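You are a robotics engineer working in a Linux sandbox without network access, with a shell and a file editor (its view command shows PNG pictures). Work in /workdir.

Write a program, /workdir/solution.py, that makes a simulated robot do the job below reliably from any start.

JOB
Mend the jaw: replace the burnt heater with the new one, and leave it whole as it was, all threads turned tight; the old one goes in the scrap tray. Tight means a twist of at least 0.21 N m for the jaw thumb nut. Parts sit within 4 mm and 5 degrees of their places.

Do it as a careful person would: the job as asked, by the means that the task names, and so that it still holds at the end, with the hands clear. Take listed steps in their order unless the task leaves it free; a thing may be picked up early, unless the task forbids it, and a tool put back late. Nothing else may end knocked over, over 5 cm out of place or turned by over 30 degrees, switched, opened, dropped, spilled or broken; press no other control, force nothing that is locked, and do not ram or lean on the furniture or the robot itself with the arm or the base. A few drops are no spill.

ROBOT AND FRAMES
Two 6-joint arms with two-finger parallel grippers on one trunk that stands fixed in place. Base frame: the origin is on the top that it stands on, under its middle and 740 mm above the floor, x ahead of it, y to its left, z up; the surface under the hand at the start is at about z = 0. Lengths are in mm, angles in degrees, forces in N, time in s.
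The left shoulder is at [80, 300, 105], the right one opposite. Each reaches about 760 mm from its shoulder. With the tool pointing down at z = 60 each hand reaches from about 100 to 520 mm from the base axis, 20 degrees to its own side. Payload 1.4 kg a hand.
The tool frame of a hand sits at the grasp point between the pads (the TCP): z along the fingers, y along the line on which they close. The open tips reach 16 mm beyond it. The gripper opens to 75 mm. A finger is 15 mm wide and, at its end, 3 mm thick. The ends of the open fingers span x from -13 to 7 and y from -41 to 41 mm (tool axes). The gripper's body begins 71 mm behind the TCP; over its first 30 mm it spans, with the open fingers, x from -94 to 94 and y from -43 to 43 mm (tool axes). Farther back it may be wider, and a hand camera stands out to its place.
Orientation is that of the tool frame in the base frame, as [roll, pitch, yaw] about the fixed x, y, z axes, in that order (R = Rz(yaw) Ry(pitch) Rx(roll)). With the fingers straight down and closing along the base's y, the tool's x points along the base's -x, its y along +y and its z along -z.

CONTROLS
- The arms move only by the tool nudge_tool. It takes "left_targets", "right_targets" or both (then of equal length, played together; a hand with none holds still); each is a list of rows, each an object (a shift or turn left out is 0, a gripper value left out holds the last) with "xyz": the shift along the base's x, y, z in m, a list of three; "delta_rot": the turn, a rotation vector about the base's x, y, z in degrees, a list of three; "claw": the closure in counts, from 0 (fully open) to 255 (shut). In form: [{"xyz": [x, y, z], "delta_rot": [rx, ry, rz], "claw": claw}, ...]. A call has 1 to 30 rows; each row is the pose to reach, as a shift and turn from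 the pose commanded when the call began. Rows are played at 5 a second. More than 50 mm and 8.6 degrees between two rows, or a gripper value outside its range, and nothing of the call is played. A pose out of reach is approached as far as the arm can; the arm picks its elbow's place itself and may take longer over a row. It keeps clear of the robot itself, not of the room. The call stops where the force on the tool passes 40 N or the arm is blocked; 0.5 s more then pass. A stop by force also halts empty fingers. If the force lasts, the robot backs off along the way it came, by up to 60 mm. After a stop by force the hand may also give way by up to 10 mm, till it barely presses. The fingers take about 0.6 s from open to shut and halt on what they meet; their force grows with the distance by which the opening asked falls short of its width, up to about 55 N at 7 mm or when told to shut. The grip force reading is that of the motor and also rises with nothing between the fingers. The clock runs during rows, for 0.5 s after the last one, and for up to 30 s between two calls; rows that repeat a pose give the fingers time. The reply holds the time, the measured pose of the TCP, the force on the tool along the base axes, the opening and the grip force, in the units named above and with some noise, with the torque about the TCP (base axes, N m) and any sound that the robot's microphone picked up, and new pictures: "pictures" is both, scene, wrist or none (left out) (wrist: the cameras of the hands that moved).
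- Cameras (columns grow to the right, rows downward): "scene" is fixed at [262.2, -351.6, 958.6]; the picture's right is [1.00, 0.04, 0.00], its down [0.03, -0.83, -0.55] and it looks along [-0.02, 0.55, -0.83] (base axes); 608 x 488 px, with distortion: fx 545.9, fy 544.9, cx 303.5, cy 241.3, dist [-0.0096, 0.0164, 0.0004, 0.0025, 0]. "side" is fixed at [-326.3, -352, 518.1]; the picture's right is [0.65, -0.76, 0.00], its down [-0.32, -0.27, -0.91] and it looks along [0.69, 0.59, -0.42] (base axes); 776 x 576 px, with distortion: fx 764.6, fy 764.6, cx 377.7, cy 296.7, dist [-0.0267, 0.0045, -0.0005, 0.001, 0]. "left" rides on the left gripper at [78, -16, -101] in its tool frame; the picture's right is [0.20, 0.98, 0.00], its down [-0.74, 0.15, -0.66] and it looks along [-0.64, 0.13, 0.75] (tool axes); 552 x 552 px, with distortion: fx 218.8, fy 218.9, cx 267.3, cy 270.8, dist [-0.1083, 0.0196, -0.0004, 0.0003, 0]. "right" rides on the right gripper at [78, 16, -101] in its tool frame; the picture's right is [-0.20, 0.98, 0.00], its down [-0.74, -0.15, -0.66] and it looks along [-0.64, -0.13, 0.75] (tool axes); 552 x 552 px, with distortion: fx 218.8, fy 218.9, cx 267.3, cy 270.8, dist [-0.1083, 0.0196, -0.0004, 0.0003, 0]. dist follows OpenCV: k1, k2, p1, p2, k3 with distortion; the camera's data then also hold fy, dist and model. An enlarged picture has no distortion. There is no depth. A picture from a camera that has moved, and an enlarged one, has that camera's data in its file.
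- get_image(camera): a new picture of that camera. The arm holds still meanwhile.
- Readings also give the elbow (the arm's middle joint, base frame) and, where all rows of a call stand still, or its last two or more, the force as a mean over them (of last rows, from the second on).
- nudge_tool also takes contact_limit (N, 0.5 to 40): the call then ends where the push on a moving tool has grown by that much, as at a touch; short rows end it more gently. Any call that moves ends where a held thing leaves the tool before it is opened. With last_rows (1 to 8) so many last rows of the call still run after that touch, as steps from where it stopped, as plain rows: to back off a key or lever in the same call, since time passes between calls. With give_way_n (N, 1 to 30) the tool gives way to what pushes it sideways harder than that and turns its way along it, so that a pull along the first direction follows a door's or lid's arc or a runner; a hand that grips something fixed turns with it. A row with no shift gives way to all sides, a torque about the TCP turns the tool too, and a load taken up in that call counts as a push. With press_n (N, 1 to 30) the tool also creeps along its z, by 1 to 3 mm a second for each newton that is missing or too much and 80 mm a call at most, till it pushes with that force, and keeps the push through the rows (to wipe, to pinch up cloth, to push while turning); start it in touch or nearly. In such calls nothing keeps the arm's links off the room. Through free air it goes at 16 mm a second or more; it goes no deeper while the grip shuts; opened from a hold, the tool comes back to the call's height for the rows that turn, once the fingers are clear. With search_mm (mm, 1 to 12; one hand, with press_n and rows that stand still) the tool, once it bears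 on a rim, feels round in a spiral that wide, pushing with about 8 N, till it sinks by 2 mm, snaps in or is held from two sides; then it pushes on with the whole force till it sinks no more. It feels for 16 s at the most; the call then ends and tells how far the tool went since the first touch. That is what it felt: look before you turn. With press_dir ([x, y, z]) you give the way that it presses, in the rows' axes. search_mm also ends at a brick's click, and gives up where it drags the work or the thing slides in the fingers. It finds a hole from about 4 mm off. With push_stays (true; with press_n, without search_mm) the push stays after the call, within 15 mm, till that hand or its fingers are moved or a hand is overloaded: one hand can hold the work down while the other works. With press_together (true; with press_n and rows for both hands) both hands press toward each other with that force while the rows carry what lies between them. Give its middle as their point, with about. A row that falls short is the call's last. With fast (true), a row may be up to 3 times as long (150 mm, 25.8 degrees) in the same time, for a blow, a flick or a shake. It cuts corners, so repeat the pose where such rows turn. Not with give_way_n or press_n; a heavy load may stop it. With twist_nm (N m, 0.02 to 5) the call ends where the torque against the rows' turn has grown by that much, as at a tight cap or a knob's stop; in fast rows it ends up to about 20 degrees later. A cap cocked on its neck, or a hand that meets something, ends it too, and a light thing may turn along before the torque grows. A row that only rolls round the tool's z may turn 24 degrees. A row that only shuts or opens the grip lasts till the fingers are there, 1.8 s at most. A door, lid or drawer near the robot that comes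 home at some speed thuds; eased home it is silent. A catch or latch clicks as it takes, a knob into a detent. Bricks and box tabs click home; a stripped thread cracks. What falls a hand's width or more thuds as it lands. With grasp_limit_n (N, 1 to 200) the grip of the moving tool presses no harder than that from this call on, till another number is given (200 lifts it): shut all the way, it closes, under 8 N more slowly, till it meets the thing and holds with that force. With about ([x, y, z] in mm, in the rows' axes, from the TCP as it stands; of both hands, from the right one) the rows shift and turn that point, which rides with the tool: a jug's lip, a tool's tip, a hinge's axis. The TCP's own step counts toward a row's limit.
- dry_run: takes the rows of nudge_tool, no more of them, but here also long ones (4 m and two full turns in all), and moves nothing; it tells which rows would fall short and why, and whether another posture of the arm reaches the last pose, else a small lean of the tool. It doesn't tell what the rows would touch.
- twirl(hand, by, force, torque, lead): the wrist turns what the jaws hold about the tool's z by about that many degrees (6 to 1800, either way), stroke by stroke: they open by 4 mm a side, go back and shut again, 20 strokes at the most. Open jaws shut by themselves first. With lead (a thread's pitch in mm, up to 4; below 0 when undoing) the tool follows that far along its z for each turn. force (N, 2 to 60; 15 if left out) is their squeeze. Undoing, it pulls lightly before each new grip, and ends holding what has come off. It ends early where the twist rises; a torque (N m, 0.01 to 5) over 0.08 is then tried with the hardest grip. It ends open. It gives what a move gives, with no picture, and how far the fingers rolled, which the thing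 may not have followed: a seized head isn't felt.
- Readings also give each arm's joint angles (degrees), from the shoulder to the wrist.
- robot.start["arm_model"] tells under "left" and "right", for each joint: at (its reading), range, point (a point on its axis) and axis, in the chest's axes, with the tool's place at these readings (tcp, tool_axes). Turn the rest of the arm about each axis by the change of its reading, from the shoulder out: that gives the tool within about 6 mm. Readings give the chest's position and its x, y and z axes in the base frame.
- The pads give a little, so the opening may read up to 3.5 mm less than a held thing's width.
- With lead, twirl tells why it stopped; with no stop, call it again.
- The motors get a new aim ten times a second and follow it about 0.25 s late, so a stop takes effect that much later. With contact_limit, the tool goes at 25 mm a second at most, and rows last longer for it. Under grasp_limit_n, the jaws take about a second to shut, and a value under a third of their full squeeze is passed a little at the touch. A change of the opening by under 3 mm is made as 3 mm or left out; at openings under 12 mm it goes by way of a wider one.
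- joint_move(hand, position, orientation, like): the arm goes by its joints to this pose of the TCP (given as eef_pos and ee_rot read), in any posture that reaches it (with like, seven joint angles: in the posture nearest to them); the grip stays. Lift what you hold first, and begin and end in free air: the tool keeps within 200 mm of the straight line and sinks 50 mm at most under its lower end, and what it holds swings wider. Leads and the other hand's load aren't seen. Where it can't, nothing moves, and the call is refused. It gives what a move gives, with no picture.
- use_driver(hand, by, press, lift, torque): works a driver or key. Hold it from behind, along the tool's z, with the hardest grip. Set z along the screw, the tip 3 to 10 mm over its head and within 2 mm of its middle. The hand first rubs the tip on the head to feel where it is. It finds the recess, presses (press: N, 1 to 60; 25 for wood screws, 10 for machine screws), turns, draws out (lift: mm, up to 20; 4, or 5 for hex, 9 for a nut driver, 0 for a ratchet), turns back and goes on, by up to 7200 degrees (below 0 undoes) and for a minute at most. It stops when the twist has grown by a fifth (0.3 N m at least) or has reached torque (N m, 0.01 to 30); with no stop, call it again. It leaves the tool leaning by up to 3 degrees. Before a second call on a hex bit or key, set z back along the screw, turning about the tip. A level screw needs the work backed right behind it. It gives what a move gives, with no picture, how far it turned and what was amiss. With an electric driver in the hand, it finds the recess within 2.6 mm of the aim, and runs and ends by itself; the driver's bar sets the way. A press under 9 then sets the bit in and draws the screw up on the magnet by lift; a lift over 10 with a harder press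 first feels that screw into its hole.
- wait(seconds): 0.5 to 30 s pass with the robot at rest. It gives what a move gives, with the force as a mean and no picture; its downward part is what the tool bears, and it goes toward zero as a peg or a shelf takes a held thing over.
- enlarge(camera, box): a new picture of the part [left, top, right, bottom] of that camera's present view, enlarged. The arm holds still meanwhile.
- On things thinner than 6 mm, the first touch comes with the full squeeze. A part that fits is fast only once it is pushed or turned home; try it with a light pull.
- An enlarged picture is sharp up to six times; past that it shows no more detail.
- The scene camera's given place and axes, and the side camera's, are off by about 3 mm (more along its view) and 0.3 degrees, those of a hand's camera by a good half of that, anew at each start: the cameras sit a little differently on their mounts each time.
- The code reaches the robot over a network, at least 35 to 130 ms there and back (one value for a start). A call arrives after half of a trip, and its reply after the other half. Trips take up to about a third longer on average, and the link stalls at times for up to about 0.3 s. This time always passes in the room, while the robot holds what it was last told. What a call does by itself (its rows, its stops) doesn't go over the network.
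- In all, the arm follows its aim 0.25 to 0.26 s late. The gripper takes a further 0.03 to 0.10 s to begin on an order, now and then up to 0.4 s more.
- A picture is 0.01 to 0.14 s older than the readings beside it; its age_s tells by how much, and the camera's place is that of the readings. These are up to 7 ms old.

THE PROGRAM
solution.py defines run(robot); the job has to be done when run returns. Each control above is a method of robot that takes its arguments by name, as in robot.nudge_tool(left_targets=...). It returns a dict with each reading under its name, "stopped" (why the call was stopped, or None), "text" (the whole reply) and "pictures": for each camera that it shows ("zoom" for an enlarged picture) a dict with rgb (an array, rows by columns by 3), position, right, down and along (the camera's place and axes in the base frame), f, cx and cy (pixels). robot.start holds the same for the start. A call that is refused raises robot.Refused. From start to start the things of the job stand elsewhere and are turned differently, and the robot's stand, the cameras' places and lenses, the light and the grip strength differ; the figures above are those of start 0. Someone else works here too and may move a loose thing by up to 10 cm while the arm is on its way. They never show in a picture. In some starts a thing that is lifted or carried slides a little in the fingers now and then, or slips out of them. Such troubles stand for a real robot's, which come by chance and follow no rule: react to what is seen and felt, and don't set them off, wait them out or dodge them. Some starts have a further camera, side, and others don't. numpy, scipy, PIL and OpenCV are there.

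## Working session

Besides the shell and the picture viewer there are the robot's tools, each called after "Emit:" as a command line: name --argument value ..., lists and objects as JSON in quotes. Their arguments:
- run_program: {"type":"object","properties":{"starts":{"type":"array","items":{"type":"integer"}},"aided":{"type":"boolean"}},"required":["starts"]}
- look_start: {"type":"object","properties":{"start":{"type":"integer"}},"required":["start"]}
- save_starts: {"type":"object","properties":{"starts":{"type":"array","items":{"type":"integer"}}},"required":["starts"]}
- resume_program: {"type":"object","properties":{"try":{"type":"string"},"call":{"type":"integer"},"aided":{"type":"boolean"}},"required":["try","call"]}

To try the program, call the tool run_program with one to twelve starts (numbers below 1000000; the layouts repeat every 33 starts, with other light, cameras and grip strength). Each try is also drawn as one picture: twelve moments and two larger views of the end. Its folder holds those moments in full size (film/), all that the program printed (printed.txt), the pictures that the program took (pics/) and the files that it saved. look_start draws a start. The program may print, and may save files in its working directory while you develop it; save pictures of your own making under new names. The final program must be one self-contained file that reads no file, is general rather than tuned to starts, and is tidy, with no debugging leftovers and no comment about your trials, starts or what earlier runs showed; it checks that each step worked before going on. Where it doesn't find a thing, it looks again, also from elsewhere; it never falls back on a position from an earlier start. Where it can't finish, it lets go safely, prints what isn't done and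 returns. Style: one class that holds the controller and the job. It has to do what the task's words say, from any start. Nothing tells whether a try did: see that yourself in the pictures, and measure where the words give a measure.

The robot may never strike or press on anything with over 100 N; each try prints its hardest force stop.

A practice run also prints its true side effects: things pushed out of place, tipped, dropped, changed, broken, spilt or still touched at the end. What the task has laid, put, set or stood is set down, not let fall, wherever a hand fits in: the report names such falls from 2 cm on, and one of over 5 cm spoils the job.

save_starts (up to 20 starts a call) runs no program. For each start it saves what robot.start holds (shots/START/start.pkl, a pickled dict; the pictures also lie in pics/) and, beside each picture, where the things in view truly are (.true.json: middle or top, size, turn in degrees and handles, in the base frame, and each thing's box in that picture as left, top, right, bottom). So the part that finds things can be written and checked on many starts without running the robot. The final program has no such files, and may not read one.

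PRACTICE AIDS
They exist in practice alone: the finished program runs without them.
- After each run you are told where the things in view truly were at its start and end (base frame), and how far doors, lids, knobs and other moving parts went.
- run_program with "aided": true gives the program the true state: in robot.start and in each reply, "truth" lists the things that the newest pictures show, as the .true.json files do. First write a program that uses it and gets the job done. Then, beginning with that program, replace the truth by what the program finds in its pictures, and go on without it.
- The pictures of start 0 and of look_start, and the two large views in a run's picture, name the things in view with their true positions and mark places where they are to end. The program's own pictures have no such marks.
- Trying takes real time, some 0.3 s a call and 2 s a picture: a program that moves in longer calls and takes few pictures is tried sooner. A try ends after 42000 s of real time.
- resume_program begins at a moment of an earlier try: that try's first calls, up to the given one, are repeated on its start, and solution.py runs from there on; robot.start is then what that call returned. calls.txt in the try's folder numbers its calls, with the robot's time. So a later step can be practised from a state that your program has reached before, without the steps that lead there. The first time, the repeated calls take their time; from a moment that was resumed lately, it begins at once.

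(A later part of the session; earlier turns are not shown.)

Emit:
run_program --starts '[70,1,2,3,4,5,6,7,72,8,9,10]' --aided true

```text
start 70: the program ran to its end; ended at 786 s after 667 calls; force stops 0; side effects: none; picture: runs/042_start70/film.png
truly, at the start (base frame, mm): new heater middle [485.0, -288.0, 26.0], turned 45.0 degrees; clamp bar middle [322.0, -103.0, 65.0], turned -45.0 degrees; jaw thumb nut middle [276.0, -85.0, 79.0], turned -45.0 degrees; jaw thumb nut middle [368.0, -120.0, 79.0], turned -45.0 degrees; burnt heater middle [340.0, -121.0, 50.0], turned 56.0 degrees; scrap tray top [124.0, 81.0, 4.0], turned -43.0 degrees; leaflet middle [532.0, -7.0, 133.0], turned -41.0 degrees; scrap tray middle [124.0, 81.0, 18.0], turned -43.0 degrees
truly, at the end (base frame, mm): new heater middle [485.0, -288.0, 26.0], turned 45.0 degrees; clamp bar middle [352.0, -329.0, 15.0], turned -135.0 degrees; jaw thumb nut middle [196.0, -105.0, 15.0], turned 93.0 degrees; jaw thumb nut middle [306.0, -248.0, 15.0], turned 67.0 degrees; burnt heater middle [123.0, 83.0, 12.0], turned 53.0 degrees; scrap tray top [124.0, 81.0, 4.0], turned -43.0 degrees; scrap tray middle [124.0, 81.0, 18.0], turned -43.0 degrees; leaflet middle [532.0, -7.0, 133.0], turned -41.0 degrees
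leaflet foot 100.0
the burnt heater slipped from the fingers
the burnt heater sits askew in the fingers
The jaw is mended.
all done
calls 667 pics 292 clock 786.0 real 1383

start 1: the program ran to its end; ended at 483 s after 387 calls; force stops 0; side effects: none; picture: runs/042_start1/film.png
truly, at the start (base frame, mm): new heater middle [520.0, -323.0, 26.0], turned 45.0 degrees; clamp bar middle [357.0, -138.0, 65.0], turned -45.0 degrees; jaw thumb nut middle [311.0, -120.0, 79.0], turned -45.0 degrees; jaw thumb nut middle [403.0, -156.0, 79.0], turned -45.0 degrees; burnt heater middle [375.0, -156.0, 50.0], turned 56.0 degrees; scrap tray top [159.0, 46.0, 4.0], turned -43.0 degrees; leaflet middle [494.0, 4.0, 133.0], turned -46.0 degrees; scrap tray middle [159.0, 46.0, 18.0], turned -43.0 degrees
truly, at the end (base frame, mm): new heater middle [520.0, -323.0, 26.0], turned 45.0 degrees; clamp bar middle [260.0, -236.0, 15.0], turned -135.0 degrees; jaw thumb nut middle [232.0, -139.0, 15.0], turned 84.0 degrees; jaw thumb nut middle [357.0, -264.0, 15.0], turned 36.0 degrees; burnt heater middle [163.0, 46.0, 12.0], turned -123.0 degrees; scrap tray top [159.0, 46.0, 4.0], turned -43.0 degrees; scrap tray middle [159.0, 46.0, 18.0], turned -43.0 degrees; leaflet middle [494.0, 4.0, 133.0], turned -46.0 degrees
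leaflet foot 80.0
the burnt heater slipped from the fingers
The jaw is mended.
all done
calls 387 pics 120 clock 482.5 real 884

start 2: the program ran to its end; ended at 541 s after 418 calls; force stops 0; side effects: none; picture: runs/042_start2/film.png
truly, at the start (base frame, mm): new heater middle [520.0, -323.0, 26.0], turned 45.0 degrees; clamp bar middle [357.0, -138.0, 65.0], turned -45.0 degrees; jaw thumb nut middle [311.0, -120.0, 79.0], turned -45.0 degrees; jaw thumb nut middle [403.0, -156.0, 79.0], turned -45.0 degrees; burnt heater middle [375.0, -156.0, 50.0], turned 56.0 degrees; scrap tray top [159.0, 46.0, 4.0], turned -43.0 degrees; leaflet middle [534.0, -19.0, 133.0], turned -54.0 degrees; scrap tray middle [159.0, 46.0, 18.0], turned -43.0 degrees
truly, at the end (base frame, mm): new heater middle [520.0, -323.0, 26.0], turned 45.0 degrees; clamp bar middle [261.0, -276.0, 15.0], turned -135.0 degrees; jaw thumb nut middle [228.0, -138.0, 15.0], turned 91.0 degrees; jaw thumb nut middle [378.0, -286.0, 15.0], turned 64.0 degrees; burnt heater middle [162.0, 47.0, 12.0], turned -132.0 degrees; scrap tray top [159.0, 46.0, 4.0], turned -43.0 degrees; scrap tray middle [159.0, 46.0, 18.0], turned -43.0 degrees; leaflet middle [534.0, -19.0, 133.0], turned -54.0 degrees
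leaflet foot 99.99999999999997
the burnt heater slipped from the fingers
the burnt heater sits askew in the fingers
The jaw is mended.
all done
calls 418 pics 122 clock 541.3 real 964

start 3: the program ran to its end; ended at 646 s after 553 calls; force stops 0; side effects: none; picture: runs/042_start3/film.png
truly, at the start (base frame, mm): new heater middle [520.0, -323.0, 26.0], turned 45.0 degrees; clamp bar middle [357.0, -138.0, 65.0], turned -45.0 degrees; jaw thumb nut middle [311.0, -120.0, 79.0], turned -45.0 degrees; jaw thumb nut middle [403.0, -156.0, 79.0], turned -45.0 degrees; burnt heater middle [375.0, -156.0, 50.0], turned 56.0 degrees; scrap tray top [159.0, 46.0, 4.0], turned -43.0 degrees; leaflet middle [564.0, -47.0, 133.0], turned -44.0 degrees; scrap tray middle [159.0, 46.0, 18.0], turned -43.0 degrees
truly, at the end (base frame, mm): new heater middle [520.0, -323.0, 26.0], turned 45.0 degrees; clamp bar middle [258.0, -238.0, 15.0], turned -135.0 degrees; jaw thumb nut middle [229.0, -138.0, 15.0], turned 90.0 degrees; jaw thumb nut middle [378.0, -287.0, 15.0], turned 60.0 degrees; burnt heater middle [162.0, 54.0, 12.0], turned -132.0 degrees; scrap tray top [159.0, 46.0, 4.0], turned -43.0 degrees; scrap tray middle [159.0, 46.0, 18.0], turned -43.0 degrees; leaflet middle [564.0, -47.0, 133.0], turned -44.0 degrees
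leaflet foot 103.99999999999994
the burnt heater slipped from the fingers
the burnt heater sits askew in the fingers
The jaw is mended.
all done
calls 553 pics 231 clock 645.9 real 1174

start 4: the program ran to its end; ended at 673 s after 538 calls; force stops 0; side effects: none; picture: runs/042_start4/film.png
truly, at the start (base frame, mm): new heater middle [485.0, -288.0, 26.0], turned 45.0 degrees; clamp bar middle [322.0, -103.0, 65.0], turned -45.0 degrees; jaw thumb nut middle [276.0, -85.0, 79.0], turned -45.0 degrees; jaw thumb nut middle [368.0, -120.0, 79.0], turned -45.0 degrees; burnt heater middle [340.0, -121.0, 50.0], turned 56.0 degrees; scrap tray top [124.0, 81.0, 4.0], turned -43.0 degrees; leaflet middle [532.0, -7.0, 133.0], turned -41.0 degrees; scrap tray middle [124.0, 81.0, 18.0], turned -43.0 degrees
truly, at the end (base frame, mm): new heater middle [485.0, -288.0, 26.0], turned 45.0 degrees; clamp bar middle [336.0, -347.0, 15.0], turned -135.0 degrees; jaw thumb nut middle [195.0, -104.0, 15.0], turned 95.0 degrees; jaw thumb nut middle [306.0, -249.0, 15.0], turned 68.0 degrees; burnt heater middle [124.0, 88.0, 12.0], turned -123.0 degrees; scrap tray top [124.0, 81.0, 4.0], turned -43.0 degrees; scrap tray middle [124.0, 81.0, 18.0], turned -43.0 degrees; leaflet middle [532.0, -7.0, 133.0], turned -41.0 degrees
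leaflet foot 104.00000000000003
the burnt heater slipped from the fingers
the burnt heater is not where it was
the burnt heater is not where it was
The jaw is mended.
all done
calls 538 pics 197 clock 672.6 real 1203

start 5: the program ran to its end; ended at 576 s after 412 calls; force stops 0; side effects: none; picture: runs/042_start5/film.png
truly, at the start (base frame, mm): new heater middle [556.0, -429.0, 26.0], turned 45.0 degrees; clamp bar middle [392.0, -244.0, 65.0], turned -45.0 degrees; jaw thumb nut middle [346.0, -226.0, 79.0], turned -45.0 degrees; jaw thumb nut middle [438.0, -262.0, 79.0], turned -45.0 degrees; burnt heater middle [411.0, -262.0, 50.0], turned 56.0 degrees; scrap tray top [194.0, -60.0, 4.0], turned -43.0 degrees; leaflet middle [446.0, -15.0, 133.0], turned -39.0 degrees; scrap tray middle [194.0, -60.0, 18.0], turned -43.0 degrees
truly, at the end (base frame, mm): new heater middle [556.0, -429.0, 26.0], turned 45.0 degrees; clamp bar middle [275.0, -359.0, 15.0], turned 45.0 degrees; jaw thumb nut middle [266.0, -243.0, 15.0], turned 87.0 degrees; jaw thumb nut middle [414.0, -391.0, 15.0], turned 61.0 degrees; burnt heater middle [195.0, -59.0, 12.0], turned 46.0 degrees; scrap tray top [195.0, -60.0, 4.0], turned -43.0 degrees; scrap tray middle [195.0, -60.0, 18.0], turned -43.0 degrees; leaflet middle [446.0, -15.0, 133.0], turned -39.0 degrees
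leaflet foot 108.0
the burnt heater slipped from the fingers
the burnt heater sits askew in the fingers
The jaw is mended.
all done
calls 412 pics 127 clock 576.3 real 1002

start 6: the program ran to its end; ended at 590 s after 485 calls; force stops 0; side effects: none; picture: runs/042_start6/film.png
truly, at the start (base frame, mm): new heater middle [101.0, -25.0, 26.0], turned -45.0 degrees; clamp bar middle [286.0, 138.0, 65.0], turned -135.0 degrees; jaw thumb nut middle [304.0, 184.0, 79.0], turned -135.0 degrees; jaw thumb nut middle [269.0, 92.0, 79.0], turned -135.0 degrees; burnt heater middle [268.0, 120.0, 50.0], turned -34.0 degrees; scrap tray top [470.0, 336.0, 4.0], turned -133.0 degrees; scrap tray middle [470.0, 336.0, 18.0], turned -133.0 degrees; leaflet middle [461.0, -65.0, 133.0], turned -135.0 degrees
truly, at the end (base frame, mm): new heater middle [101.0, -25.0, 26.0], turned -45.0 degrees; clamp bar middle [297.0, 383.0, 15.0], turned 135.0 degrees; jaw thumb nut middle [284.0, 262.0, 15.0], turned 17.0 degrees; jaw thumb nut middle [157.0, 138.0, 15.0], turned 16.0 degrees; burnt heater middle [466.0, 339.0, 12.0], turned -56.0 degrees; scrap tray top [470.0, 336.0, 4.0], turned -133.0 degrees; scrap tray middle [470.0, 336.0, 18.0], turned -133.0 degrees; leaflet middle [461.0, -65.0, 133.0], turned -135.0 degrees
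leaflet foot 168.0
the burnt heater slipped from the fingers
The jaw is mended.
all done
calls 485 pics 185 clock 590.1 real 1127

start 7: the program ran to its end; ended at 677 s after 549 calls; force stops 0; side effects: none; picture: runs/042_start7/film.png
truly, at the start (base frame, mm): new heater middle [520.0, -323.0, 26.0], turned 45.0 degrees; clamp bar middle [357.0, -138.0, 65.0], turned -45.0 degrees; jaw thumb nut middle [311.0, -120.0, 79.0], turned -45.0 degrees; jaw thumb nut middle [403.0, -156.0, 79.0], turned -45.0 degrees; burnt heater middle [375.0, -156.0, 50.0], turned 56.0 degrees; scrap tray top [159.0, 46.0, 4.0], turned -43.0 degrees; leaflet middle [497.0, 16.0, 133.0], turned -34.0 degrees; scrap tray middle [159.0, 46.0, 18.0], turned -43.0 degrees
truly, at the end (base frame, mm): new heater middle [520.0, -323.0, 26.0], turned 45.0 degrees; clamp bar middle [261.0, -275.0, 15.0], turned -135.0 degrees; jaw thumb nut middle [229.0, -138.0, 15.0], turned 90.0 degrees; jaw thumb nut middle [380.0, -287.0, 15.0], turned 60.0 degrees; burnt heater middle [156.0, 51.0, 12.0], turned 45.0 degrees; scrap tray top [158.0, 50.0, 4.0], turned -43.0 degrees; scrap tray middle [158.0, 50.0, 18.0], turned -43.0 degrees; leaflet middle [497.0, 16.0, 133.0], turned -34.0 degrees
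leaflet foot 95.99999999999997
the burnt heater slipped from the fingers
the burnt heater is not where it was
the burnt heater is not where it was
The jaw is mended.
all done
calls 549 pics 223 clock 677.0 real 1244

start 72: the program ran to its end; ended at 663 s after 501 calls; force stops 0; side effects: none; picture: runs/042_start72/film.png
truly, at the start (base frame, mm): new heater middle [101.0, -25.0, 26.0], turned -45.0 degrees; clamp bar middle [286.0, 138.0, 65.0], turned -135.0 degrees; jaw thumb nut middle [304.0, 184.0, 79.0], turned -135.0 degrees; jaw thumb nut middle [269.0, 92.0, 79.0], turned -135.0 degrees; burnt heater middle [268.0, 120.0, 50.0], turned -34.0 degrees; scrap tray top [470.0, 336.0, 4.0], turned -133.0 degrees; scrap tray middle [470.0, 336.0, 18.0], turned -133.0 degrees; leaflet middle [461.0, -65.0, 133.0], turned -135.0 degrees
truly, at the end (base frame, mm): new heater middle [101.0, -25.0, 26.0], turned -45.0 degrees; clamp bar middle [299.0, 383.0, 15.0], turned 135.0 degrees; jaw thumb nut middle [284.0, 265.0, 15.0], turned 16.0 degrees; jaw thumb nut middle [156.0, 134.0, 15.0], turned 14.0 degrees; burnt heater middle [462.0, 332.0, 12.0], turned 146.0 degrees; scrap tray top [470.0, 336.0, 4.0], turned -133.0 degrees; scrap tray middle [470.0, 336.0, 18.0], turned -133.0 degrees; leaflet middle [461.0, -65.0, 133.0], turned -135.0 degrees
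leaflet foot 168.0
the burnt heater slipped from the fingers
the burnt heater is not where it was
the burnt heater is not where it was put
The jaw is mended.
all done
calls 501 pics 164 clock 662.4 real 1109

start 8: the program ran to its end; ended at 784 s after 681 calls; force stops 0; side effects: none; picture: runs/042_start8/film.png
truly, at the start (base frame, mm): new heater middle [172.0, 45.0, 26.0], turned -45.0 degrees; clamp bar middle [357.0, 209.0, 65.0], turned -135.0 degrees; jaw thumb nut middle [375.0, 255.0, 79.0], turned -135.0 degrees; jaw thumb nut middle [339.0, 163.0, 79.0], turned -135.0 degrees; burnt heater middle [339.0, 190.0, 50.0], turned -34.0 degrees; scrap tray top [541.0, 407.0, 4.0], turned -133.0 degrees; scrap tray middle [541.0, 407.0, 18.0], turned -133.0 degrees; leaflet middle [560.0, 34.0, 133.0], turned -130.0 degrees
truly, at the end (base frame, mm): new heater middle [172.0, 45.0, 26.0], turned -45.0 degrees; clamp bar middle [240.0, 324.0, 15.0], turned 135.0 degrees; jaw thumb nut middle [359.0, 336.0, 15.0], turned 3.0 degrees; jaw thumb nut middle [230.0, 208.0, 15.0], turned -14.0 degrees; burnt heater middle [543.0, 411.0, 12.0], turned 139.0 degrees; scrap tray top [541.0, 407.0, 4.0], turned -133.0 degrees; scrap tray middle [541.0, 407.0, 18.0], turned -133.0 degrees; leaflet middle [560.0, 34.0, 133.0], turned -130.0 degrees
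leaflet foot 160.0
the burnt heater slipped from the fingers
the burnt heater is not where it was
the burnt heater lies where the hand cannot take it
The jaw is mended.
all done
calls 681 pics 300 clock 783.8 real 1425

start 9: the program ran to its end; ended at 542 s after 428 calls; force stops 0; side effects: none; picture: runs/042_start9/film.png
truly, at the start (base frame, mm): new heater middle [556.0, -359.0, 26.0], turned 45.0 degrees; clamp bar middle [392.0, -173.0, 65.0], turned -45.0 degrees; jaw thumb nut middle [346.0, -156.0, 79.0], turned -45.0 degrees; jaw thumb nut middle [438.0, -191.0, 79.0], turned -45.0 degrees; burnt heater middle [411.0, -192.0, 50.0], turned 56.0 degrees; scrap tray top [194.0, 11.0, 4.0], turned -43.0 degrees; leaflet middle [580.0, -120.0, 133.0], turned -44.0 degrees; scrap tray middle [194.0, 11.0, 18.0], turned -43.0 degrees
truly, at the end (base frame, mm): new heater middle [556.0, -359.0, 26.0], turned 45.0 degrees; clamp bar middle [274.0, -288.0, 15.0], turned 45.0 degrees; jaw thumb nut middle [266.0, -173.0, 15.0], turned 91.0 degrees; jaw thumb nut middle [412.0, -320.0, 15.0], turned 73.0 degrees; burnt heater middle [192.0, 9.0, 12.0], turned -125.0 degrees; scrap tray top [195.0, 10.0, 4.0], turned -43.0 degrees; scrap tray middle [195.0, 10.0, 18.0], turned -43.0 degrees; leaflet middle [580.0, -120.0, 133.0], turned -44.0 degrees
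leaflet foot 80.00000000000003
the burnt heater slipped from the fingers
The jaw is mended.
all done
calls 428 pics 142 clock 542.4 real 971

start 10: the program ran to its end; ended at 619 s after 483 calls; force stops 0; side effects: none; picture: runs/042_start10/film.png
truly, at the start (base frame, mm): new heater middle [520.0, -323.0, 26.0], turned 45.0 degrees; clamp bar middle [357.0, -138.0, 65.0], turned -45.0 degrees; jaw thumb nut middle [311.0, -120.0, 79.0], turned -45.0 degrees; jaw thumb nut middle [403.0, -156.0, 79.0], turned -45.0 degrees; burnt heater middle [375.0, -156.0, 50.0], turned 56.0 degrees; scrap tray top [159.0, 46.0, 4.0], turned -43.0 degrees; leaflet middle [614.0, -22.0, 133.0], turned -49.0 degrees; scrap tray middle [159.0, 46.0, 18.0], turned -43.0 degrees
truly, at the end (base frame, mm): new heater middle [520.0, -323.0, 26.0], turned 45.0 degrees; clamp bar middle [368.0, -380.0, 15.0], turned -135.0 degrees; jaw thumb nut middle [229.0, -139.0, 15.0], turned 91.0 degrees; jaw thumb nut middle [339.0, -282.0, 15.0], turned 63.0 degrees; burnt heater middle [154.0, 46.0, 12.0], turned 44.0 degrees; scrap tray top [158.0, 47.0, 4.0], turned -43.0 degrees; scrap tray middle [158.0, 47.0, 18.0], turned -43.0 degrees; leaflet middle [614.0, -22.0, 133.0], turned -49.0 degrees
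leaflet foot 164.00000000000003
the burnt heater slipped from the fingers
The jaw is mended.
all done
calls 483 pics 176 clock 618.8 real 1079
```

```bash
cd /workdir && ./mk final && awk 'length>120{print FILENAME": "FNR}' solution.py; python3 -m pyflakes solution.py 2>/dev/null; wc -l solution.py; cp -r src old/src_043; cp solution.py old/solution_043.py; cat src/2_shapes.py
```

```text
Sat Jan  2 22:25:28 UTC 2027
1522 solution.py
# ------------------------------------------------------------------------------------------------ shapes

# A row of edges holds a point, the edge's direction, the two faces that meet there, whether they meet in a crease,
# how much the edge counts and the length that the point stands for. A solid is convex: its planes and a ball round it.
Shape = namedtuple('Shape', 'edges solids')
NOTHING = Shape(np.zeros((0, 15)), [])


def union(*shapes):
    return Shape(np.vstack([shape.edges for shape in (NOTHING, *shapes)]), sum((shape.solids for shape in shapes), []))


def placed(shape, T):
    rows, back = shape.edges.copy(), inv(T)
    rows[:, :3] = apply(T, rows[:, :3])
    rows[:, 3:12] = (rows[:, 3:12].reshape(-1, 3) @ T[:3, :3].T).reshape(-1, 9)
    return Shape(rows, [(planes @ back, apply(T, middle), size) for planes, middle, size in shape.solids])


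def edges_of(shape):
    """The edges that count, without the solids."""
    return Shape(shape.edges[shape.edges[:, 13] > 0], [])


def edge(a, b, face1, face2, crease, weight):
    length = norm(b - a)
    count = int(length / (1.5 if weight else 8) + 0.77) or 1
    points = a + np.outer((np.arange(count) + 0.5) / count, b - a)
    common = np.r_[(b - a) / length, face1, face2, crease, weight, length / count]
    return Shape(np.hstack([points, np.tile(common, (count, 1))]), [])


def solid(corners):
    middle = corners.mean(axis=0)
    planes = np.unique(ConvexHull(corners).equations.round(4), axis=0)
    return Shape(NOTHING.edges, [(planes, middle, np.linalg.norm(corners - middle, axis=1).max())])


def circle(centre, radius, count=28):
    angles = np.arange(count) * 2 * math.pi / count
    return np.asarray(centre, float) + radius * 1.004 * np.c_[np.cos(angles), np.sin(angles)]


def rectangle(x, y):
    return np.array([(x[0], y[0]), (x[1], y[0]), (x[1], y[1]), (x[0], y[1])], float)


def rounded(half, radius):
    """A rectangle about the origin with round corners."""
    arc = circle((0, 0), radius, 16)
    return np.array([arc[(4 * k + i) % 16] + np.multiply(signs, np.subtract(half, radius))
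                     for k, signs in enumerate(((1, 1), (-1, 1), (-1, -1), (1, -1))) for i in range(5)])


def prism(section, axis, ends, weight=1.0, rims=(1, 1), creases=True):
    """A convex, anticlockwise section drawn out along an axis."""
    frame = np.roll(np.eye(3), -(axis + 1), axis=0)
    rings = [np.c_[section, np.full(len(section), end)] @ frame for end in ends]
    sides = np.cross(np.roll(rings[0], -1, axis=0) - rings[0], frame[2])
    sides /= np.linalg.norm(sides, axis=1)[:, None]
    parts = [solid(np.vstack(rings))]
    for i in range(len(section)):
        parts.append(edge(rings[0][i], rings[1][i], sides[i - 1], sides[i], creases, weight))
        parts += [edge(ring[i - 1], ring[i], sides[i - 1], sign * frame[2], True, weight * rim)
                  for ring, sign, rim in zip(rings, (-1, 1), rims)]
    return union(*parts)


def box(x, y, z, **how):
    return prism(rectangle(x, y), 2, z, **how)


def rod(centre, radius, axis, ends, **how):
    return prism(circle(centre, radius), axis, ends, creases=False, **how)


def taper(near, far, weight):
    """The solid between two four-cornered sections; only its outline shows."""
    sides = np.cross(np.roll(far, -1, axis=0) - near, far - np.roll(near, -1, axis=0))
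    outward = np.sign((sides * (near - (near + far).mean(axis=0) / 2)).sum(1))
    sides *= (outward / np.linalg.norm(sides, axis=1))[:, None]
    return union(solid(np.vstack([near, far])),
                 *(edge(near[i], far[i], sides[i - 1], sides[i], False, weight) for i in range(4)))


def mark(outline, z, weight=1.0, facing=UP):
    """An outline drawn on a level face."""
    corners = np.c_[outline, np.full(len(outline), z)]
    return union(*(edge(a, b, facing, facing, True, weight) for a, b in zip(corners, np.roll(corners, 1, axis=0))))


def free_run(shape, points, ends):
    """How far each point gets on the straight way to its end before it is in the shape; inf if it never is."""
    run = np.full(len(points), np.inf)
    distance = np.linalg.norm(ends - points, axis=1)
    rays = (ends - points) / distance[:, None]
    for planes, middle, size in shape.solids:
        aside = ((middle - points) ** 2).sum(1) - ((middle - points) * rays).sum(1) ** 2
        near = np.flatnonzero(aside < size ** 2)
        rate = rays[near] @ planes[:, :3].T + 1e-12
        reach = -(points[near] @ planes[:, :3].T + planes[:, 3] + 0.05) / rate
        enter = np.where(rate < 0, reach, 0).max(axis=1)
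        hit = enter < np.minimum(np.where(rate > 0, reach, np.inf).min(axis=1), distance[near])
        run[near] = np.minimum(run[near], np.where(hit, enter, np.inf))
    return run


def hidden_by(shape, points, eye):
    """Which of these points lie in or behind the shape, seen from the eye."""
    return free_run(shape, points, eye) < np.inf


def middle_of(shape):
    return shape.edges[:, :3].mean(axis=0)


def lowest(shape, T):
    return apply(T, shape.edges[:, :3])[:, 2].min()


def grounded(shape, turn):
    """The pose in which a shape, turned so, touches the table with its middle over the origin."""
    T = pose(turn=turn)
    return pose((*-apply(T, middle_of(shape))[:2], -lowest(shape, T))) @ T


def clearance(first, second, enough=40):
    """About how far two shapes are apart, up to enough; below zero they overlap."""
    for one, other in ((first, second), (second, first)):
        points = one.edges[::3, :3]
        for planes, middle, size in other.solids:
            near = points[((points - middle) ** 2).sum(1) < (size + max(enough, 0)) ** 2]
            enough = (near @ planes[:, :3].T + planes[:, 3]).max(axis=1).min(initial=enough)
    return enough
```

Emit:
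run_program --starts '[89,90,91,92,93,94,95,96,97,98,99,100]'

```text
start 89: the program ran to its end; ended at 979 s after 734 calls; force stops 0; side effects: none; picture: runs/043_start89/film.png
truly, at the start (base frame, mm): new heater middle [520.0, -323.0, 26.0], turned 45.0 degrees; clamp bar middle [357.0, -138.0, 65.0], turned -45.0 degrees; jaw thumb nut middle [311.0, -120.0, 79.0], turned -45.0 degrees; jaw thumb nut middle [403.0, -156.0, 79.0], turned -45.0 degrees; burnt heater middle [375.0, -156.0, 50.0], turned 56.0 degrees; scrap tray top [159.0, 46.0, 4.0], turned -43.0 degrees; leaflet middle [496.0, 6.0, 133.0], turned -48.0 degrees; scrap tray middle [159.0, 46.0, 18.0], turned -43.0 degrees
truly, at the end (base frame, mm): new heater middle [375.0, -156.0, 50.0], turned 45.0 degrees; clamp bar middle [357.0, -138.0, 65.0], turned -45.0 degrees; jaw thumb nut middle [311.0, -120.0, 79.0], turned 76.0 degrees; jaw thumb nut middle [403.0, -156.0, 79.0], turned 89.0 degrees; burnt heater middle [156.0, 46.0, 12.0], turned 51.0 degrees; scrap tray top [159.0, 46.0, 4.0], turned -43.0 degrees; leaflet middle [496.0, 6.0, 133.0], turned -48.0 degrees; scrap tray middle [159.0, 46.0, 18.0], turned -43.0 degrees
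first nut: twist 0.03 N m
first nut: twist 0.04 N m
first nut: twist 0.43 N m
second nut: twist 0.07 N m
second nut: twist 0.45 N m
The jaw is mended.

start 90: the program ran to its end; ended at 918 s after 723 calls; force stops 0; side effects: none; picture: runs/043_start90/film.png
truly, at the start (base frame, mm): new heater middle [520.0, -323.0, 26.0], turned 45.0 degrees; clamp bar middle [357.0, -138.0, 65.0], turned -45.0 degrees; jaw thumb nut middle [311.0, -120.0, 79.0], turned -45.0 degrees; jaw thumb nut middle [403.0, -156.0, 79.0], turned -45.0 degrees; burnt heater middle [375.0, -156.0, 50.0], turned 56.0 degrees; scrap tray top [159.0, 46.0, 4.0], turned -43.0 degrees; leaflet middle [562.0, -1.0, 133.0], turned -33.0 degrees; scrap tray middle [159.0, 46.0, 18.0], turned -43.0 degrees
truly, at the end (base frame, mm): new heater middle [375.0, -156.0, 50.0], turned 45.0 degrees; clamp bar middle [357.0, -138.0, 65.0], turned -45.0 degrees; jaw thumb nut middle [311.0, -120.0, 79.0], turned 77.0 degrees; jaw thumb nut middle [403.0, -156.0, 79.0], turned 86.0 degrees; burnt heater middle [159.0, 42.0, 12.0], turned 43.0 degrees; scrap tray top [159.0, 46.0, 4.0], turned -43.0 degrees; leaflet middle [562.0, -1.0, 133.0], turned -33.0 degrees; scrap tray middle [159.0, 46.0, 18.0], turned -43.0 degrees
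first nut: twist 0.07 N m
first nut: twist 0.01 N m
first nut: twist 0.49 N m
second nut: twist 0.06 N m
second nut: twist 0.47 N m
The jaw is mended.

start 91: the program ran to its end; ended at 954 s after 732 calls; force stops 0; side effects: none; picture: runs/043_start91/film.png
truly, at the start (base frame, mm): new heater middle [556.0, -359.0, 26.0], turned 45.0 degrees; clamp bar middle [392.0, -173.0, 65.0], turned -45.0 degrees; jaw thumb nut middle [346.0, -156.0, 79.0], turned -45.0 degrees; jaw thumb nut middle [438.0, -191.0, 79.0], turned -45.0 degrees; burnt heater middle [411.0, -192.0, 50.0], turned 56.0 degrees; scrap tray top [194.0, 11.0, 4.0], turned -43.0 degrees; leaflet middle [473.0, 66.0, 133.0], turned -55.0 degrees; scrap tray middle [194.0, 11.0, 18.0], turned -43.0 degrees
truly, at the end (base frame, mm): new heater middle [410.0, -191.0, 50.0], turned 45.0 degrees; clamp bar middle [392.0, -173.0, 65.0], turned -45.0 degrees; jaw thumb nut middle [346.0, -156.0, 79.0], turned -74.0 degrees; jaw thumb nut middle [438.0, -191.0, 79.0], turned 93.0 degrees; burnt heater middle [201.0, 15.0, 12.0], turned -131.0 degrees; scrap tray top [195.0, 12.0, 4.0], turned -43.0 degrees; leaflet middle [473.0, 66.0, 133.0], turned -55.0 degrees; scrap tray middle [195.0, 12.0, 18.0], turned -43.0 degrees
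first nut: twist 0.04 N m
first nut: twist 0.06 N m
first nut: twist 0.45 N m
second nut: twist 0.04 N m
second nut: twist 0.41 N m
The jaw is mended.

start 92: the program ran to its end; ended at 953 s after 743 calls; force stops 0; side effects: none; picture: runs/043_start92/film.png
truly, at the start (base frame, mm): new heater middle [556.0, -359.0, 26.0], turned 45.0 degrees; clamp bar middle [392.0, -173.0, 65.0], turned -45.0 degrees; jaw thumb nut middle [346.0, -156.0, 79.0], turned -45.0 degrees; jaw thumb nut middle [438.0, -191.0, 79.0], turned -45.0 degrees; burnt heater middle [411.0, -192.0, 50.0], turned 56.0 degrees; scrap tray top [194.0, 11.0, 4.0], turned -43.0 degrees; leaflet middle [505.0, 32.0, 133.0], turned -59.0 degrees; scrap tray middle [194.0, 11.0, 18.0], turned -43.0 degrees
truly, at the end (base frame, mm): new heater middle [410.0, -191.0, 50.0], turned 45.0 degrees; clamp bar middle [392.0, -173.0, 65.0], turned -45.0 degrees; jaw thumb nut middle [346.0, -156.0, 79.0], turned 80.0 degrees; jaw thumb nut middle [438.0, -191.0, 79.0], turned 88.0 degrees; burnt heater middle [194.0, 10.0, 12.0], turned 38.0 degrees; scrap tray top [194.0, 11.0, 4.0], turned -43.0 degrees; leaflet middle [505.0, 32.0, 133.0], turned -59.0 degrees; scrap tray middle [194.0, 11.0, 18.0], turned -43.0 degrees
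first nut: twist 0.06 N m
first nut: twist 0.40 N m
second nut: twist 0.01 N m
second nut: twist 0.53 N m
The jaw is mended.

start 93: the program ran to its end; ended at 990 s after 745 calls; force stops 0; side effects: none; picture: runs/043_start93/film.png
truly, at the start (base frame, mm): new heater middle [520.0, -323.0, 26.0], turned 45.0 degrees; clamp bar middle [357.0, -138.0, 65.0], turned -45.0 degrees; jaw thumb nut middle [311.0, -120.0, 79.0], turned -45.0 degrees; jaw thumb nut middle [403.0, -156.0, 79.0], turned -45.0 degrees; burnt heater middle [375.0, -156.0, 50.0], turned 56.0 degrees; scrap tray top [159.0, 46.0, 4.0], turned -43.0 degrees; leaflet middle [538.0, -13.0, 133.0], turned -30.0 degrees; scrap tray middle [159.0, 46.0, 18.0], turned -43.0 degrees
truly, at the end (base frame, mm): new heater middle [375.0, -156.0, 50.0], turned 45.0 degrees; clamp bar middle [357.0, -138.0, 65.0], turned -45.0 degrees; jaw thumb nut middle [311.0, -120.0, 79.0], turned 76.0 degrees; jaw thumb nut middle [403.0, -156.0, 79.0], turned 86.0 degrees; burnt heater middle [161.0, 41.0, 12.0], turned 35.0 degrees; scrap tray top [159.0, 46.0, 4.0], turned -43.0 degrees; leaflet middle [538.0, -13.0, 133.0], turned -30.0 degrees; scrap tray middle [159.0, 46.0, 18.0], turned -43.0 degrees
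the bar is not where it was
first nut: twist 0.06 N m
first nut: twist 0.02 N m
first nut: twist 0.40 N m
second nut: twist 0.06 N m
second nut: twist 0.02 N m
second nut: twist 0.38 N m
The jaw is mended.

start 94: the program ran to its end; ended at 921 s after 718 calls; force stops 0; side effects: none; picture: runs/043_start94/film.png
truly, at the start (base frame, mm): new heater middle [520.0, -323.0, 26.0], turned 45.0 degrees; clamp bar middle [357.0, -138.0, 65.0], turned -45.0 degrees; jaw thumb nut middle [311.0, -120.0, 79.0], turned -45.0 degrees; jaw thumb nut middle [403.0, -156.0, 79.0], turned -45.0 degrees; burnt heater middle [375.0, -156.0, 50.0], turned 56.0 degrees; scrap tray top [159.0, 46.0, 4.0], turned -43.0 degrees; leaflet middle [569.0, -33.0, 133.0], turned -39.0 degrees; scrap tray middle [159.0, 46.0, 18.0], turned -43.0 degrees
truly, at the end (base frame, mm): new heater middle [375.0, -156.0, 50.0], turned 45.0 degrees; clamp bar middle [358.0, -138.0, 65.0], turned -45.0 degrees; jaw thumb nut middle [311.0, -120.0, 79.0], turned 78.0 degrees; jaw thumb nut middle [403.0, -156.0, 79.0], turned 90.0 degrees; burnt heater middle [157.0, 42.0, 12.0], turned 44.0 degrees; scrap tray top [159.0, 46.0, 4.0], turned -43.0 degrees; leaflet middle [569.0, -33.0, 133.0], turned -39.0 degrees; scrap tray middle [159.0, 46.0, 18.0], turned -43.0 degrees
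the bar is not where it was
first nut: twist 0.03 N m
first nut: twist 0.02 N m
first nut: twist 0.44 N m
second nut: twist 0.05 N m
second nut: twist 0.49 N m
The jaw is mended.

start 95: the program ran to its end; ended at 977 s after 790 calls; force stops 0; side effects: none; picture: runs/043_start95/film.png
truly, at the start (base frame, mm): new heater middle [520.0, -323.0, 26.0], turned 45.0 degrees; clamp bar middle [357.0, -138.0, 65.0], turned -45.0 degrees; jaw thumb nut middle [311.0, -120.0, 79.0], turned -45.0 degrees; jaw thumb nut middle [403.0, -156.0, 79.0], turned -45.0 degrees; burnt heater middle [375.0, -156.0, 50.0], turned 56.0 degrees; scrap tray top [159.0, 46.0, 4.0], turned -43.0 degrees; scrap tray middle [159.0, 46.0, 18.0], turned -43.0 degrees; leaflet middle [549.0, 61.0, 133.0], turned -59.0 degrees
truly, at the end (base frame, mm): new heater middle [375.0, -156.0, 50.0], turned 45.0 degrees; clamp bar middle [358.0, -138.0, 65.0], turned -45.0 degrees; jaw thumb nut middle [311.0, -120.0, 79.0], turned 80.0 degrees; jaw thumb nut middle [403.0, -156.0, 79.0], turned 88.0 degrees; burnt heater middle [162.0, 45.0, 12.0], turned -122.0 degrees; scrap tray top [159.0, 46.0, 4.0], turned -43.0 degrees; scrap tray middle [159.0, 46.0, 18.0], turned -43.0 degrees; leaflet middle [549.0, 61.0, 133.0], turned -59.0 degrees
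the bar is not where it was
first nut: twist 0.04 N m
first nut: twist 0.44 N m
second nut: twist 0.02 N m
second nut: twist 0.50 N m
The jaw is mended.

start 96: the program ran to its end; ended at 960 s after 774 calls; force stops 0; side effects: none; picture: runs/043_start96/film.png
truly, at the start (base frame, mm): new heater middle [172.0, 45.0, 26.0], turned -45.0 degrees; clamp bar middle [357.0, 209.0, 65.0], turned -135.0 degrees; jaw thumb nut middle [375.0, 255.0, 79.0], turned -135.0 degrees; jaw thumb nut middle [339.0, 163.0, 79.0], turned -135.0 degrees; burnt heater middle [339.0, 190.0, 50.0], turned -34.0 degrees; scrap tray top [541.0, 407.0, 4.0], turned -133.0 degrees; scrap tray middle [541.0, 407.0, 18.0], turned -133.0 degrees; leaflet middle [548.0, 10.0, 133.0], turned -134.0 degrees
truly, at the end (base frame, mm): new heater middle [339.0, 191.0, 50.0], turned -45.0 degrees; clamp bar middle [357.0, 209.0, 65.0], turned -135.0 degrees; jaw thumb nut middle [375.0, 255.0, 79.0], turned -11.0 degrees; jaw thumb nut middle [339.0, 163.0, 79.0], turned -6.0 degrees; burnt heater middle [543.0, 407.0, 12.0], turned -117.0 degrees; scrap tray top [541.0, 407.0, 4.0], turned -133.0 degrees; leaflet middle [548.0, 10.0, 133.0], turned -134.0 degrees; scrap tray middle [541.0, 407.0, 18.0], turned -133.0 degrees
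first nut: twist 0.06 N m
first nut: twist 0.03 N m
first nut: twist 0.52 N m
second nut: twist 0.01 N m
second nut: twist 0.51 N m
The jaw is mended.

start 97: the program ran to its end; ended at 4639 s after 2180 calls; force stops 0; side effects: none; picture: runs/043_start97/film.png
truly, at the start (base frame, mm): new heater middle [556.0, -429.0, 26.0], turned 45.0 degrees; clamp bar middle [392.0, -244.0, 65.0], turned -45.0 degrees; jaw thumb nut middle [346.0, -226.0, 79.0], turned -45.0 degrees; jaw thumb nut middle [438.0, -262.0, 79.0], turned -45.0 degrees; burnt heater middle [411.0, -262.0, 50.0], turned 56.0 degrees; scrap tray top [194.0, -60.0, 4.0], turned -43.0 degrees; leaflet middle [529.0, -85.0, 133.0], turned -55.0 degrees; scrap tray middle [194.0, -60.0, 18.0], turned -43.0 degrees
truly, at the end (base frame, mm): new heater middle [410.0, -262.0, 50.0], turned 45.0 degrees; clamp bar middle [392.0, -244.0, 65.0], turned -45.0 degrees; jaw thumb nut middle [109.0, -341.0, 12.0], turned 9.0 degrees; jaw thumb nut middle [438.0, -262.0, 79.0], turned 86.0 degrees; burnt heater middle [194.0, -61.0, 12.0], turned 55.0 degrees; scrap tray top [194.0, -60.0, 4.0], turned -43.0 degrees; leaflet middle [529.0, -85.0, 133.0], turned -55.0 degrees; scrap tray middle [194.0, -60.0, 18.0], turned -43.0 degrees
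first nut: twist 0.04 N m
first nut: twist 0.04 N m
first nut: twist 0.05 N m
first nut: twist 0.40 N m
the second nut slipped from the fingers
the second nut lies where the hand cannot take it
the second nut lies where the hand cannot take it
the second nut lies where the hand cannot take it
the second nut is not where it was
the second nut is not where it was
the second nut is not where it was
the second nut is not where it was
the second nut lies where the hand cannot take it
the second nut is not where it was
The jaw is not mended: too many mishaps with the second nut.
Not done: screw on (second nut)

start 98: the program ran to its end; ended at 1350 s after 909 calls; force stops 0; side effects: none; picture: runs/043_start98/film.png
truly, at the start (base frame, mm): new heater middle [172.0, 45.0, 26.0], turned -45.0 degrees; clamp bar middle [357.0, 209.0, 65.0], turned -135.0 degrees; jaw thumb nut middle [375.0, 255.0, 79.0], turned -135.0 degrees; jaw thumb nut middle [339.0, 163.0, 79.0], turned -135.0 degrees; burnt heater middle [339.0, 190.0, 50.0], turned -34.0 degrees; scrap tray top [541.0, 407.0, 4.0], turned -133.0 degrees; scrap tray middle [541.0, 407.0, 18.0], turned -133.0 degrees; leaflet middle [538.0, 42.0, 133.0], turned -118.0 degrees
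truly, at the end (base frame, mm): new heater middle [339.0, 191.0, 50.0], turned -45.0 degrees; clamp bar middle [357.0, 209.0, 65.0], turned -135.0 degrees; jaw thumb nut middle [375.0, 255.0, 79.0], turned 86.0 degrees; jaw thumb nut middle [339.0, 163.0, 79.0], turned -170.0 degrees; burnt heater middle [539.0, 409.0, 12.0], turned -63.0 degrees; scrap tray top [539.0, 409.0, 4.0], turned -133.0 degrees; leaflet middle [538.0, 42.0, 133.0], turned -118.0 degrees; scrap tray middle [539.0, 409.0, 18.0], turned -133.0 degrees
the bar slipped from the fingers
the first nut slipped from the fingers
the first nut is not where it was put
first nut: twist 0.03 N m
first nut: twist 0.01 N m
first nut: twist 0.50 N m
the second nut slipped from the fingers
the second nut is not where it was
the second nut is not where it was
the second nut did not go down
second nut: twist 0.03 N m
second nut: twist 0.03 N m
second nut: twist 0.40 N m
The jaw is mended.

start 99: the program ran to its end; ended at 899 s after 685 calls; force stops 0; side effects: none; picture: runs/043_start99/film.png
truly, at the start (base frame, mm): new heater middle [172.0, 45.0, 26.0], turned -45.0 degrees; clamp bar middle [357.0, 209.0, 65.0], turned -135.0 degrees; jaw thumb nut middle [375.0, 255.0, 79.0], turned -135.0 degrees; jaw thumb nut middle [339.0, 163.0, 79.0], turned -135.0 degrees; burnt heater middle [339.0, 190.0, 50.0], turned -34.0 degrees; scrap tray top [541.0, 407.0, 4.0], turned -133.0 degrees; scrap tray middle [541.0, 407.0, 18.0], turned -133.0 degrees; leaflet middle [502.0, -30.0, 133.0], turned -119.0 degrees
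truly, at the end (base frame, mm): new heater middle [339.0, 191.0, 50.0], turned -45.0 degrees; clamp bar middle [357.0, 208.0, 65.0], turned -135.0 degrees; jaw thumb nut middle [375.0, 255.0, 79.0], turned -11.0 degrees; jaw thumb nut middle [339.0, 163.0, 79.0], turned -1.0 degrees; burnt heater middle [544.0, 405.0, 12.0], turned 140.0 degrees; scrap tray top [540.0, 407.0, 4.0], turned -133.0 degrees; scrap tray middle [540.0, 407.0, 18.0], turned -133.0 degrees; leaflet middle [502.0, -30.0, 133.0], turned -119.0 degrees
first nut: twist 0.47 N m
second nut: twist 0.05 N m
second nut: twist 0.45 N m
The jaw is mended.

start 100: the program ran to its end; ended at 889 s after 716 calls; force stops 0; side effects: none; picture: runs/043_start100/film.png
truly, at the start (base frame, mm): new heater middle [520.0, -323.0, 26.0], turned 45.0 degrees; clamp bar middle [357.0, -138.0, 65.0], turned -45.0 degrees; jaw thumb nut middle [311.0, -120.0, 79.0], turned -45.0 degrees; jaw thumb nut middle [403.0, -156.0, 79.0], turned -45.0 degrees; burnt heater middle [375.0, -156.0, 50.0], turned 56.0 degrees; scrap tray top [159.0, 46.0, 4.0], turned -43.0 degrees; leaflet middle [494.0, 4.0, 133.0], turned -46.0 degrees; scrap tray middle [159.0, 46.0, 18.0], turned -43.0 degrees
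truly, at the end (base frame, mm): new heater middle [375.0, -156.0, 50.0], turned 45.0 degrees; clamp bar middle [357.0, -138.0, 65.0], turned -45.0 degrees; jaw thumb nut middle [311.0, -120.0, 79.0], turned 77.0 degrees; jaw thumb nut middle [403.0, -156.0, 79.0], turned 81.0 degrees; burnt heater middle [157.0, 42.0, 12.0], turned 44.0 degrees; scrap tray top [159.0, 46.0, 4.0], turned -43.0 degrees; leaflet middle [494.0, 4.0, 133.0], turned -46.0 degrees; scrap tray middle [159.0, 46.0, 18.0], turned -43.0 degrees
first nut: twist 0.04 N m
first nut: twist 0.53 N m
second nut: twist 0.03 N m
second nut: twist 0.48 N m
The jaw is mended.
```

View /workdir/runs/043_start97/film.png

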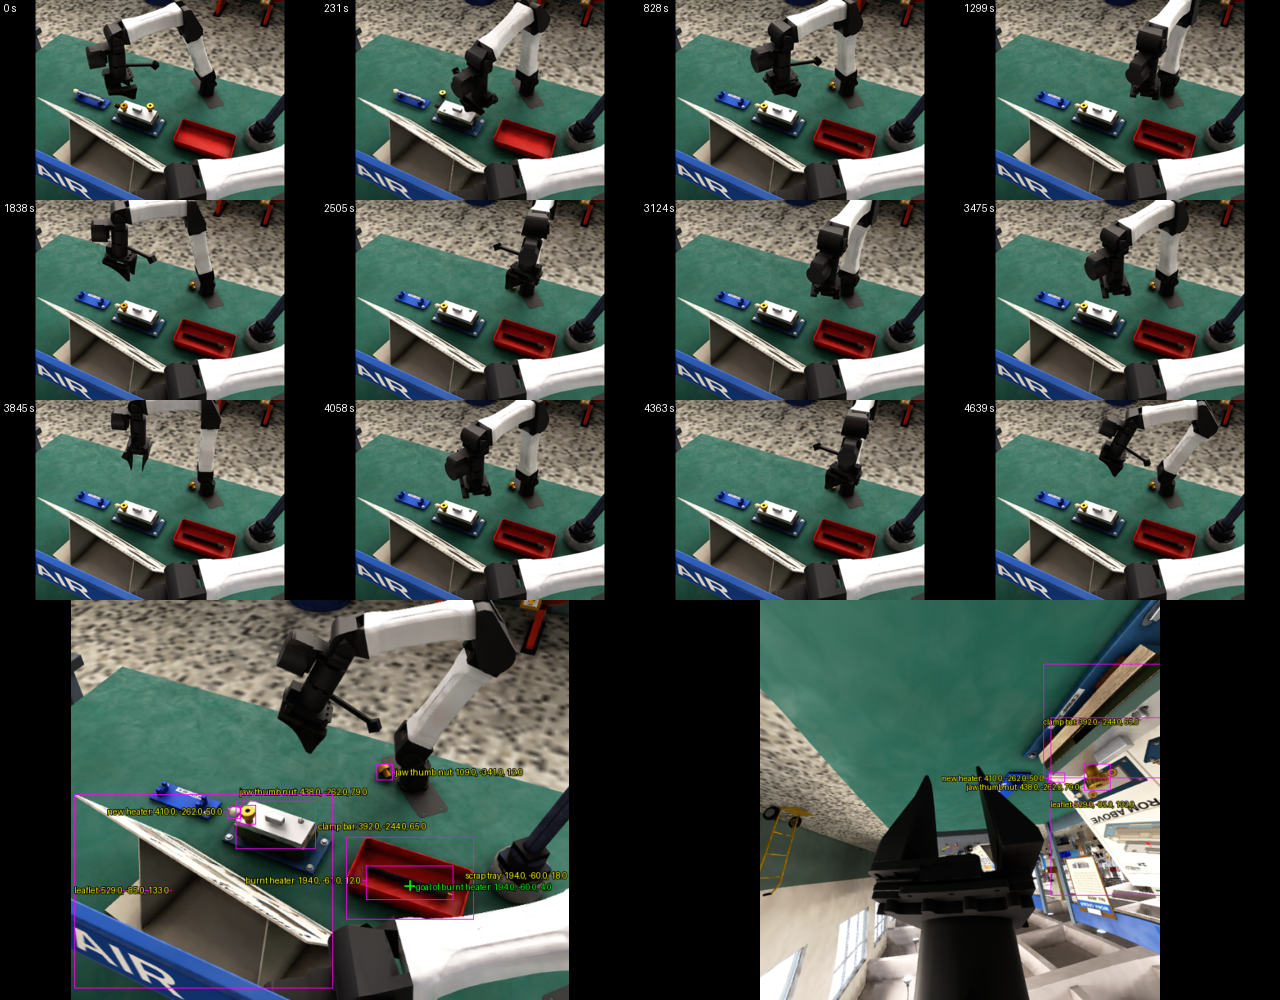

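```bash
cd /workdir; ls runs/043_start97 runs/043_start97/film; ls runs/043_start97/pics | wc -l; grep -n "" runs/043_start97/calls.txt | sed -n '640,720p' | cut -c1-220
```

```text
runs/043_start97:
calls.txt
film
film.png
pics
printed.txt
solution.py

runs/043_start97/film:
00_0s.png
01_231s.png
02_828s.png
03_1299s.png
04_1838s.png
05_2505s.png
06_3124s.png
07_3475s.png
08_3845s.png
09_4058s.png
10_4363s.png
11_4639s.png
2472
640:640 879.6 s enlarge
641:641 885.0 s wait
642:642 885.0 s enlarge
643:643 887.2 s wait
644:644 887.2 s enlarge
645:645 891.1 s wait
646:646 891.2 s enlarge
647:647 893.4 s get_image
648:648 893.8 s enlarge
649:649 894.9 s enlarge
650:650 899.0 s enlarge
651:651 903.0 s enlarge
652:652 903.5 s enlarge
653:653 903.9 s enlarge
654:654 908.0 s get_image
655:655 908.4 s enlarge
656:656 916.7 s enlarge
657:657 920.5 s enlarge
658:658 924.4 s enlarge
659:659 928.5 s enlarge
660:660 938.3 s nudge_tool
661:661 939.4 s wait
662:662 939.4 s enlarge
663:663 940.9 s wait
664:664 941.0 s get_image
665:665 942.4 s wait
666:666 942.5 s enlarge
667:667 948.5 s wait
668:668 948.6 s enlarge
669:669 956.1 s wait
670:670 956.1 s enlarge
671:671 961.8 s wait
672:672 961.9 s enlarge
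673:673 965.3 s wait
674:674 965.4 s enlarge
675:675 970.5 s wait
676:676 970.6 s enlarge
677:677 976.9 s get_image
678:678 977.4 s enlarge
679:679 978.3 s enlarge
680:680 982.3 s enlarge
681:681 986.1 s enlarge
682:682 986.5 s enlarge
683:683 987.0 s enlarge
684:684 987.5 s get_image
685:685 987.9 s enlarge
686:686 992.6 s enlarge
687:687 997.8 s enlarge
688:688 1001.1 s enlarge
689:689 1008.9 s enlarge
690:690 1015.4 s enlarge
691:691 1025.0 s nudge_tool
692:692 1025.8 s nudge_tool
693:693 1026.8 s wait
694:694 1026.9 s enlarge
695:695 1028.5 s wait
696:696 1028.5 s get_image
697:697 1029.9 s wait
698:698 1030.0 s enlarge
699:699 1035.2 s wait
700:700 1035.3 s enlarge
701:701 1040.4 s wait
702:702 1040.5 s enlarge
703:703 1043.2 s wait
704:704 1043.3 s enlarge
705:705 1048.2 s wait
706:706 1048.2 s enlarge
707:707 1053.1 s wait
708:708 1053.2 s enlarge
709:709 1057.0 s get_image
710:710 1057.5 s enlarge
711:711 1058.5 s enlarge
712:712 1059.0 s enlarge
713:713 1059.5 s enlarge
714:714 1060.0 s enlarge
715:715 1063.8 s enlarge
716:716 1064.2 s get_image
717:717 1064.7 s enlarge
718:718 1065.3 s enlarge
719:719 1066.4 s enlarge
720:720 1074.6 s enlarge
```

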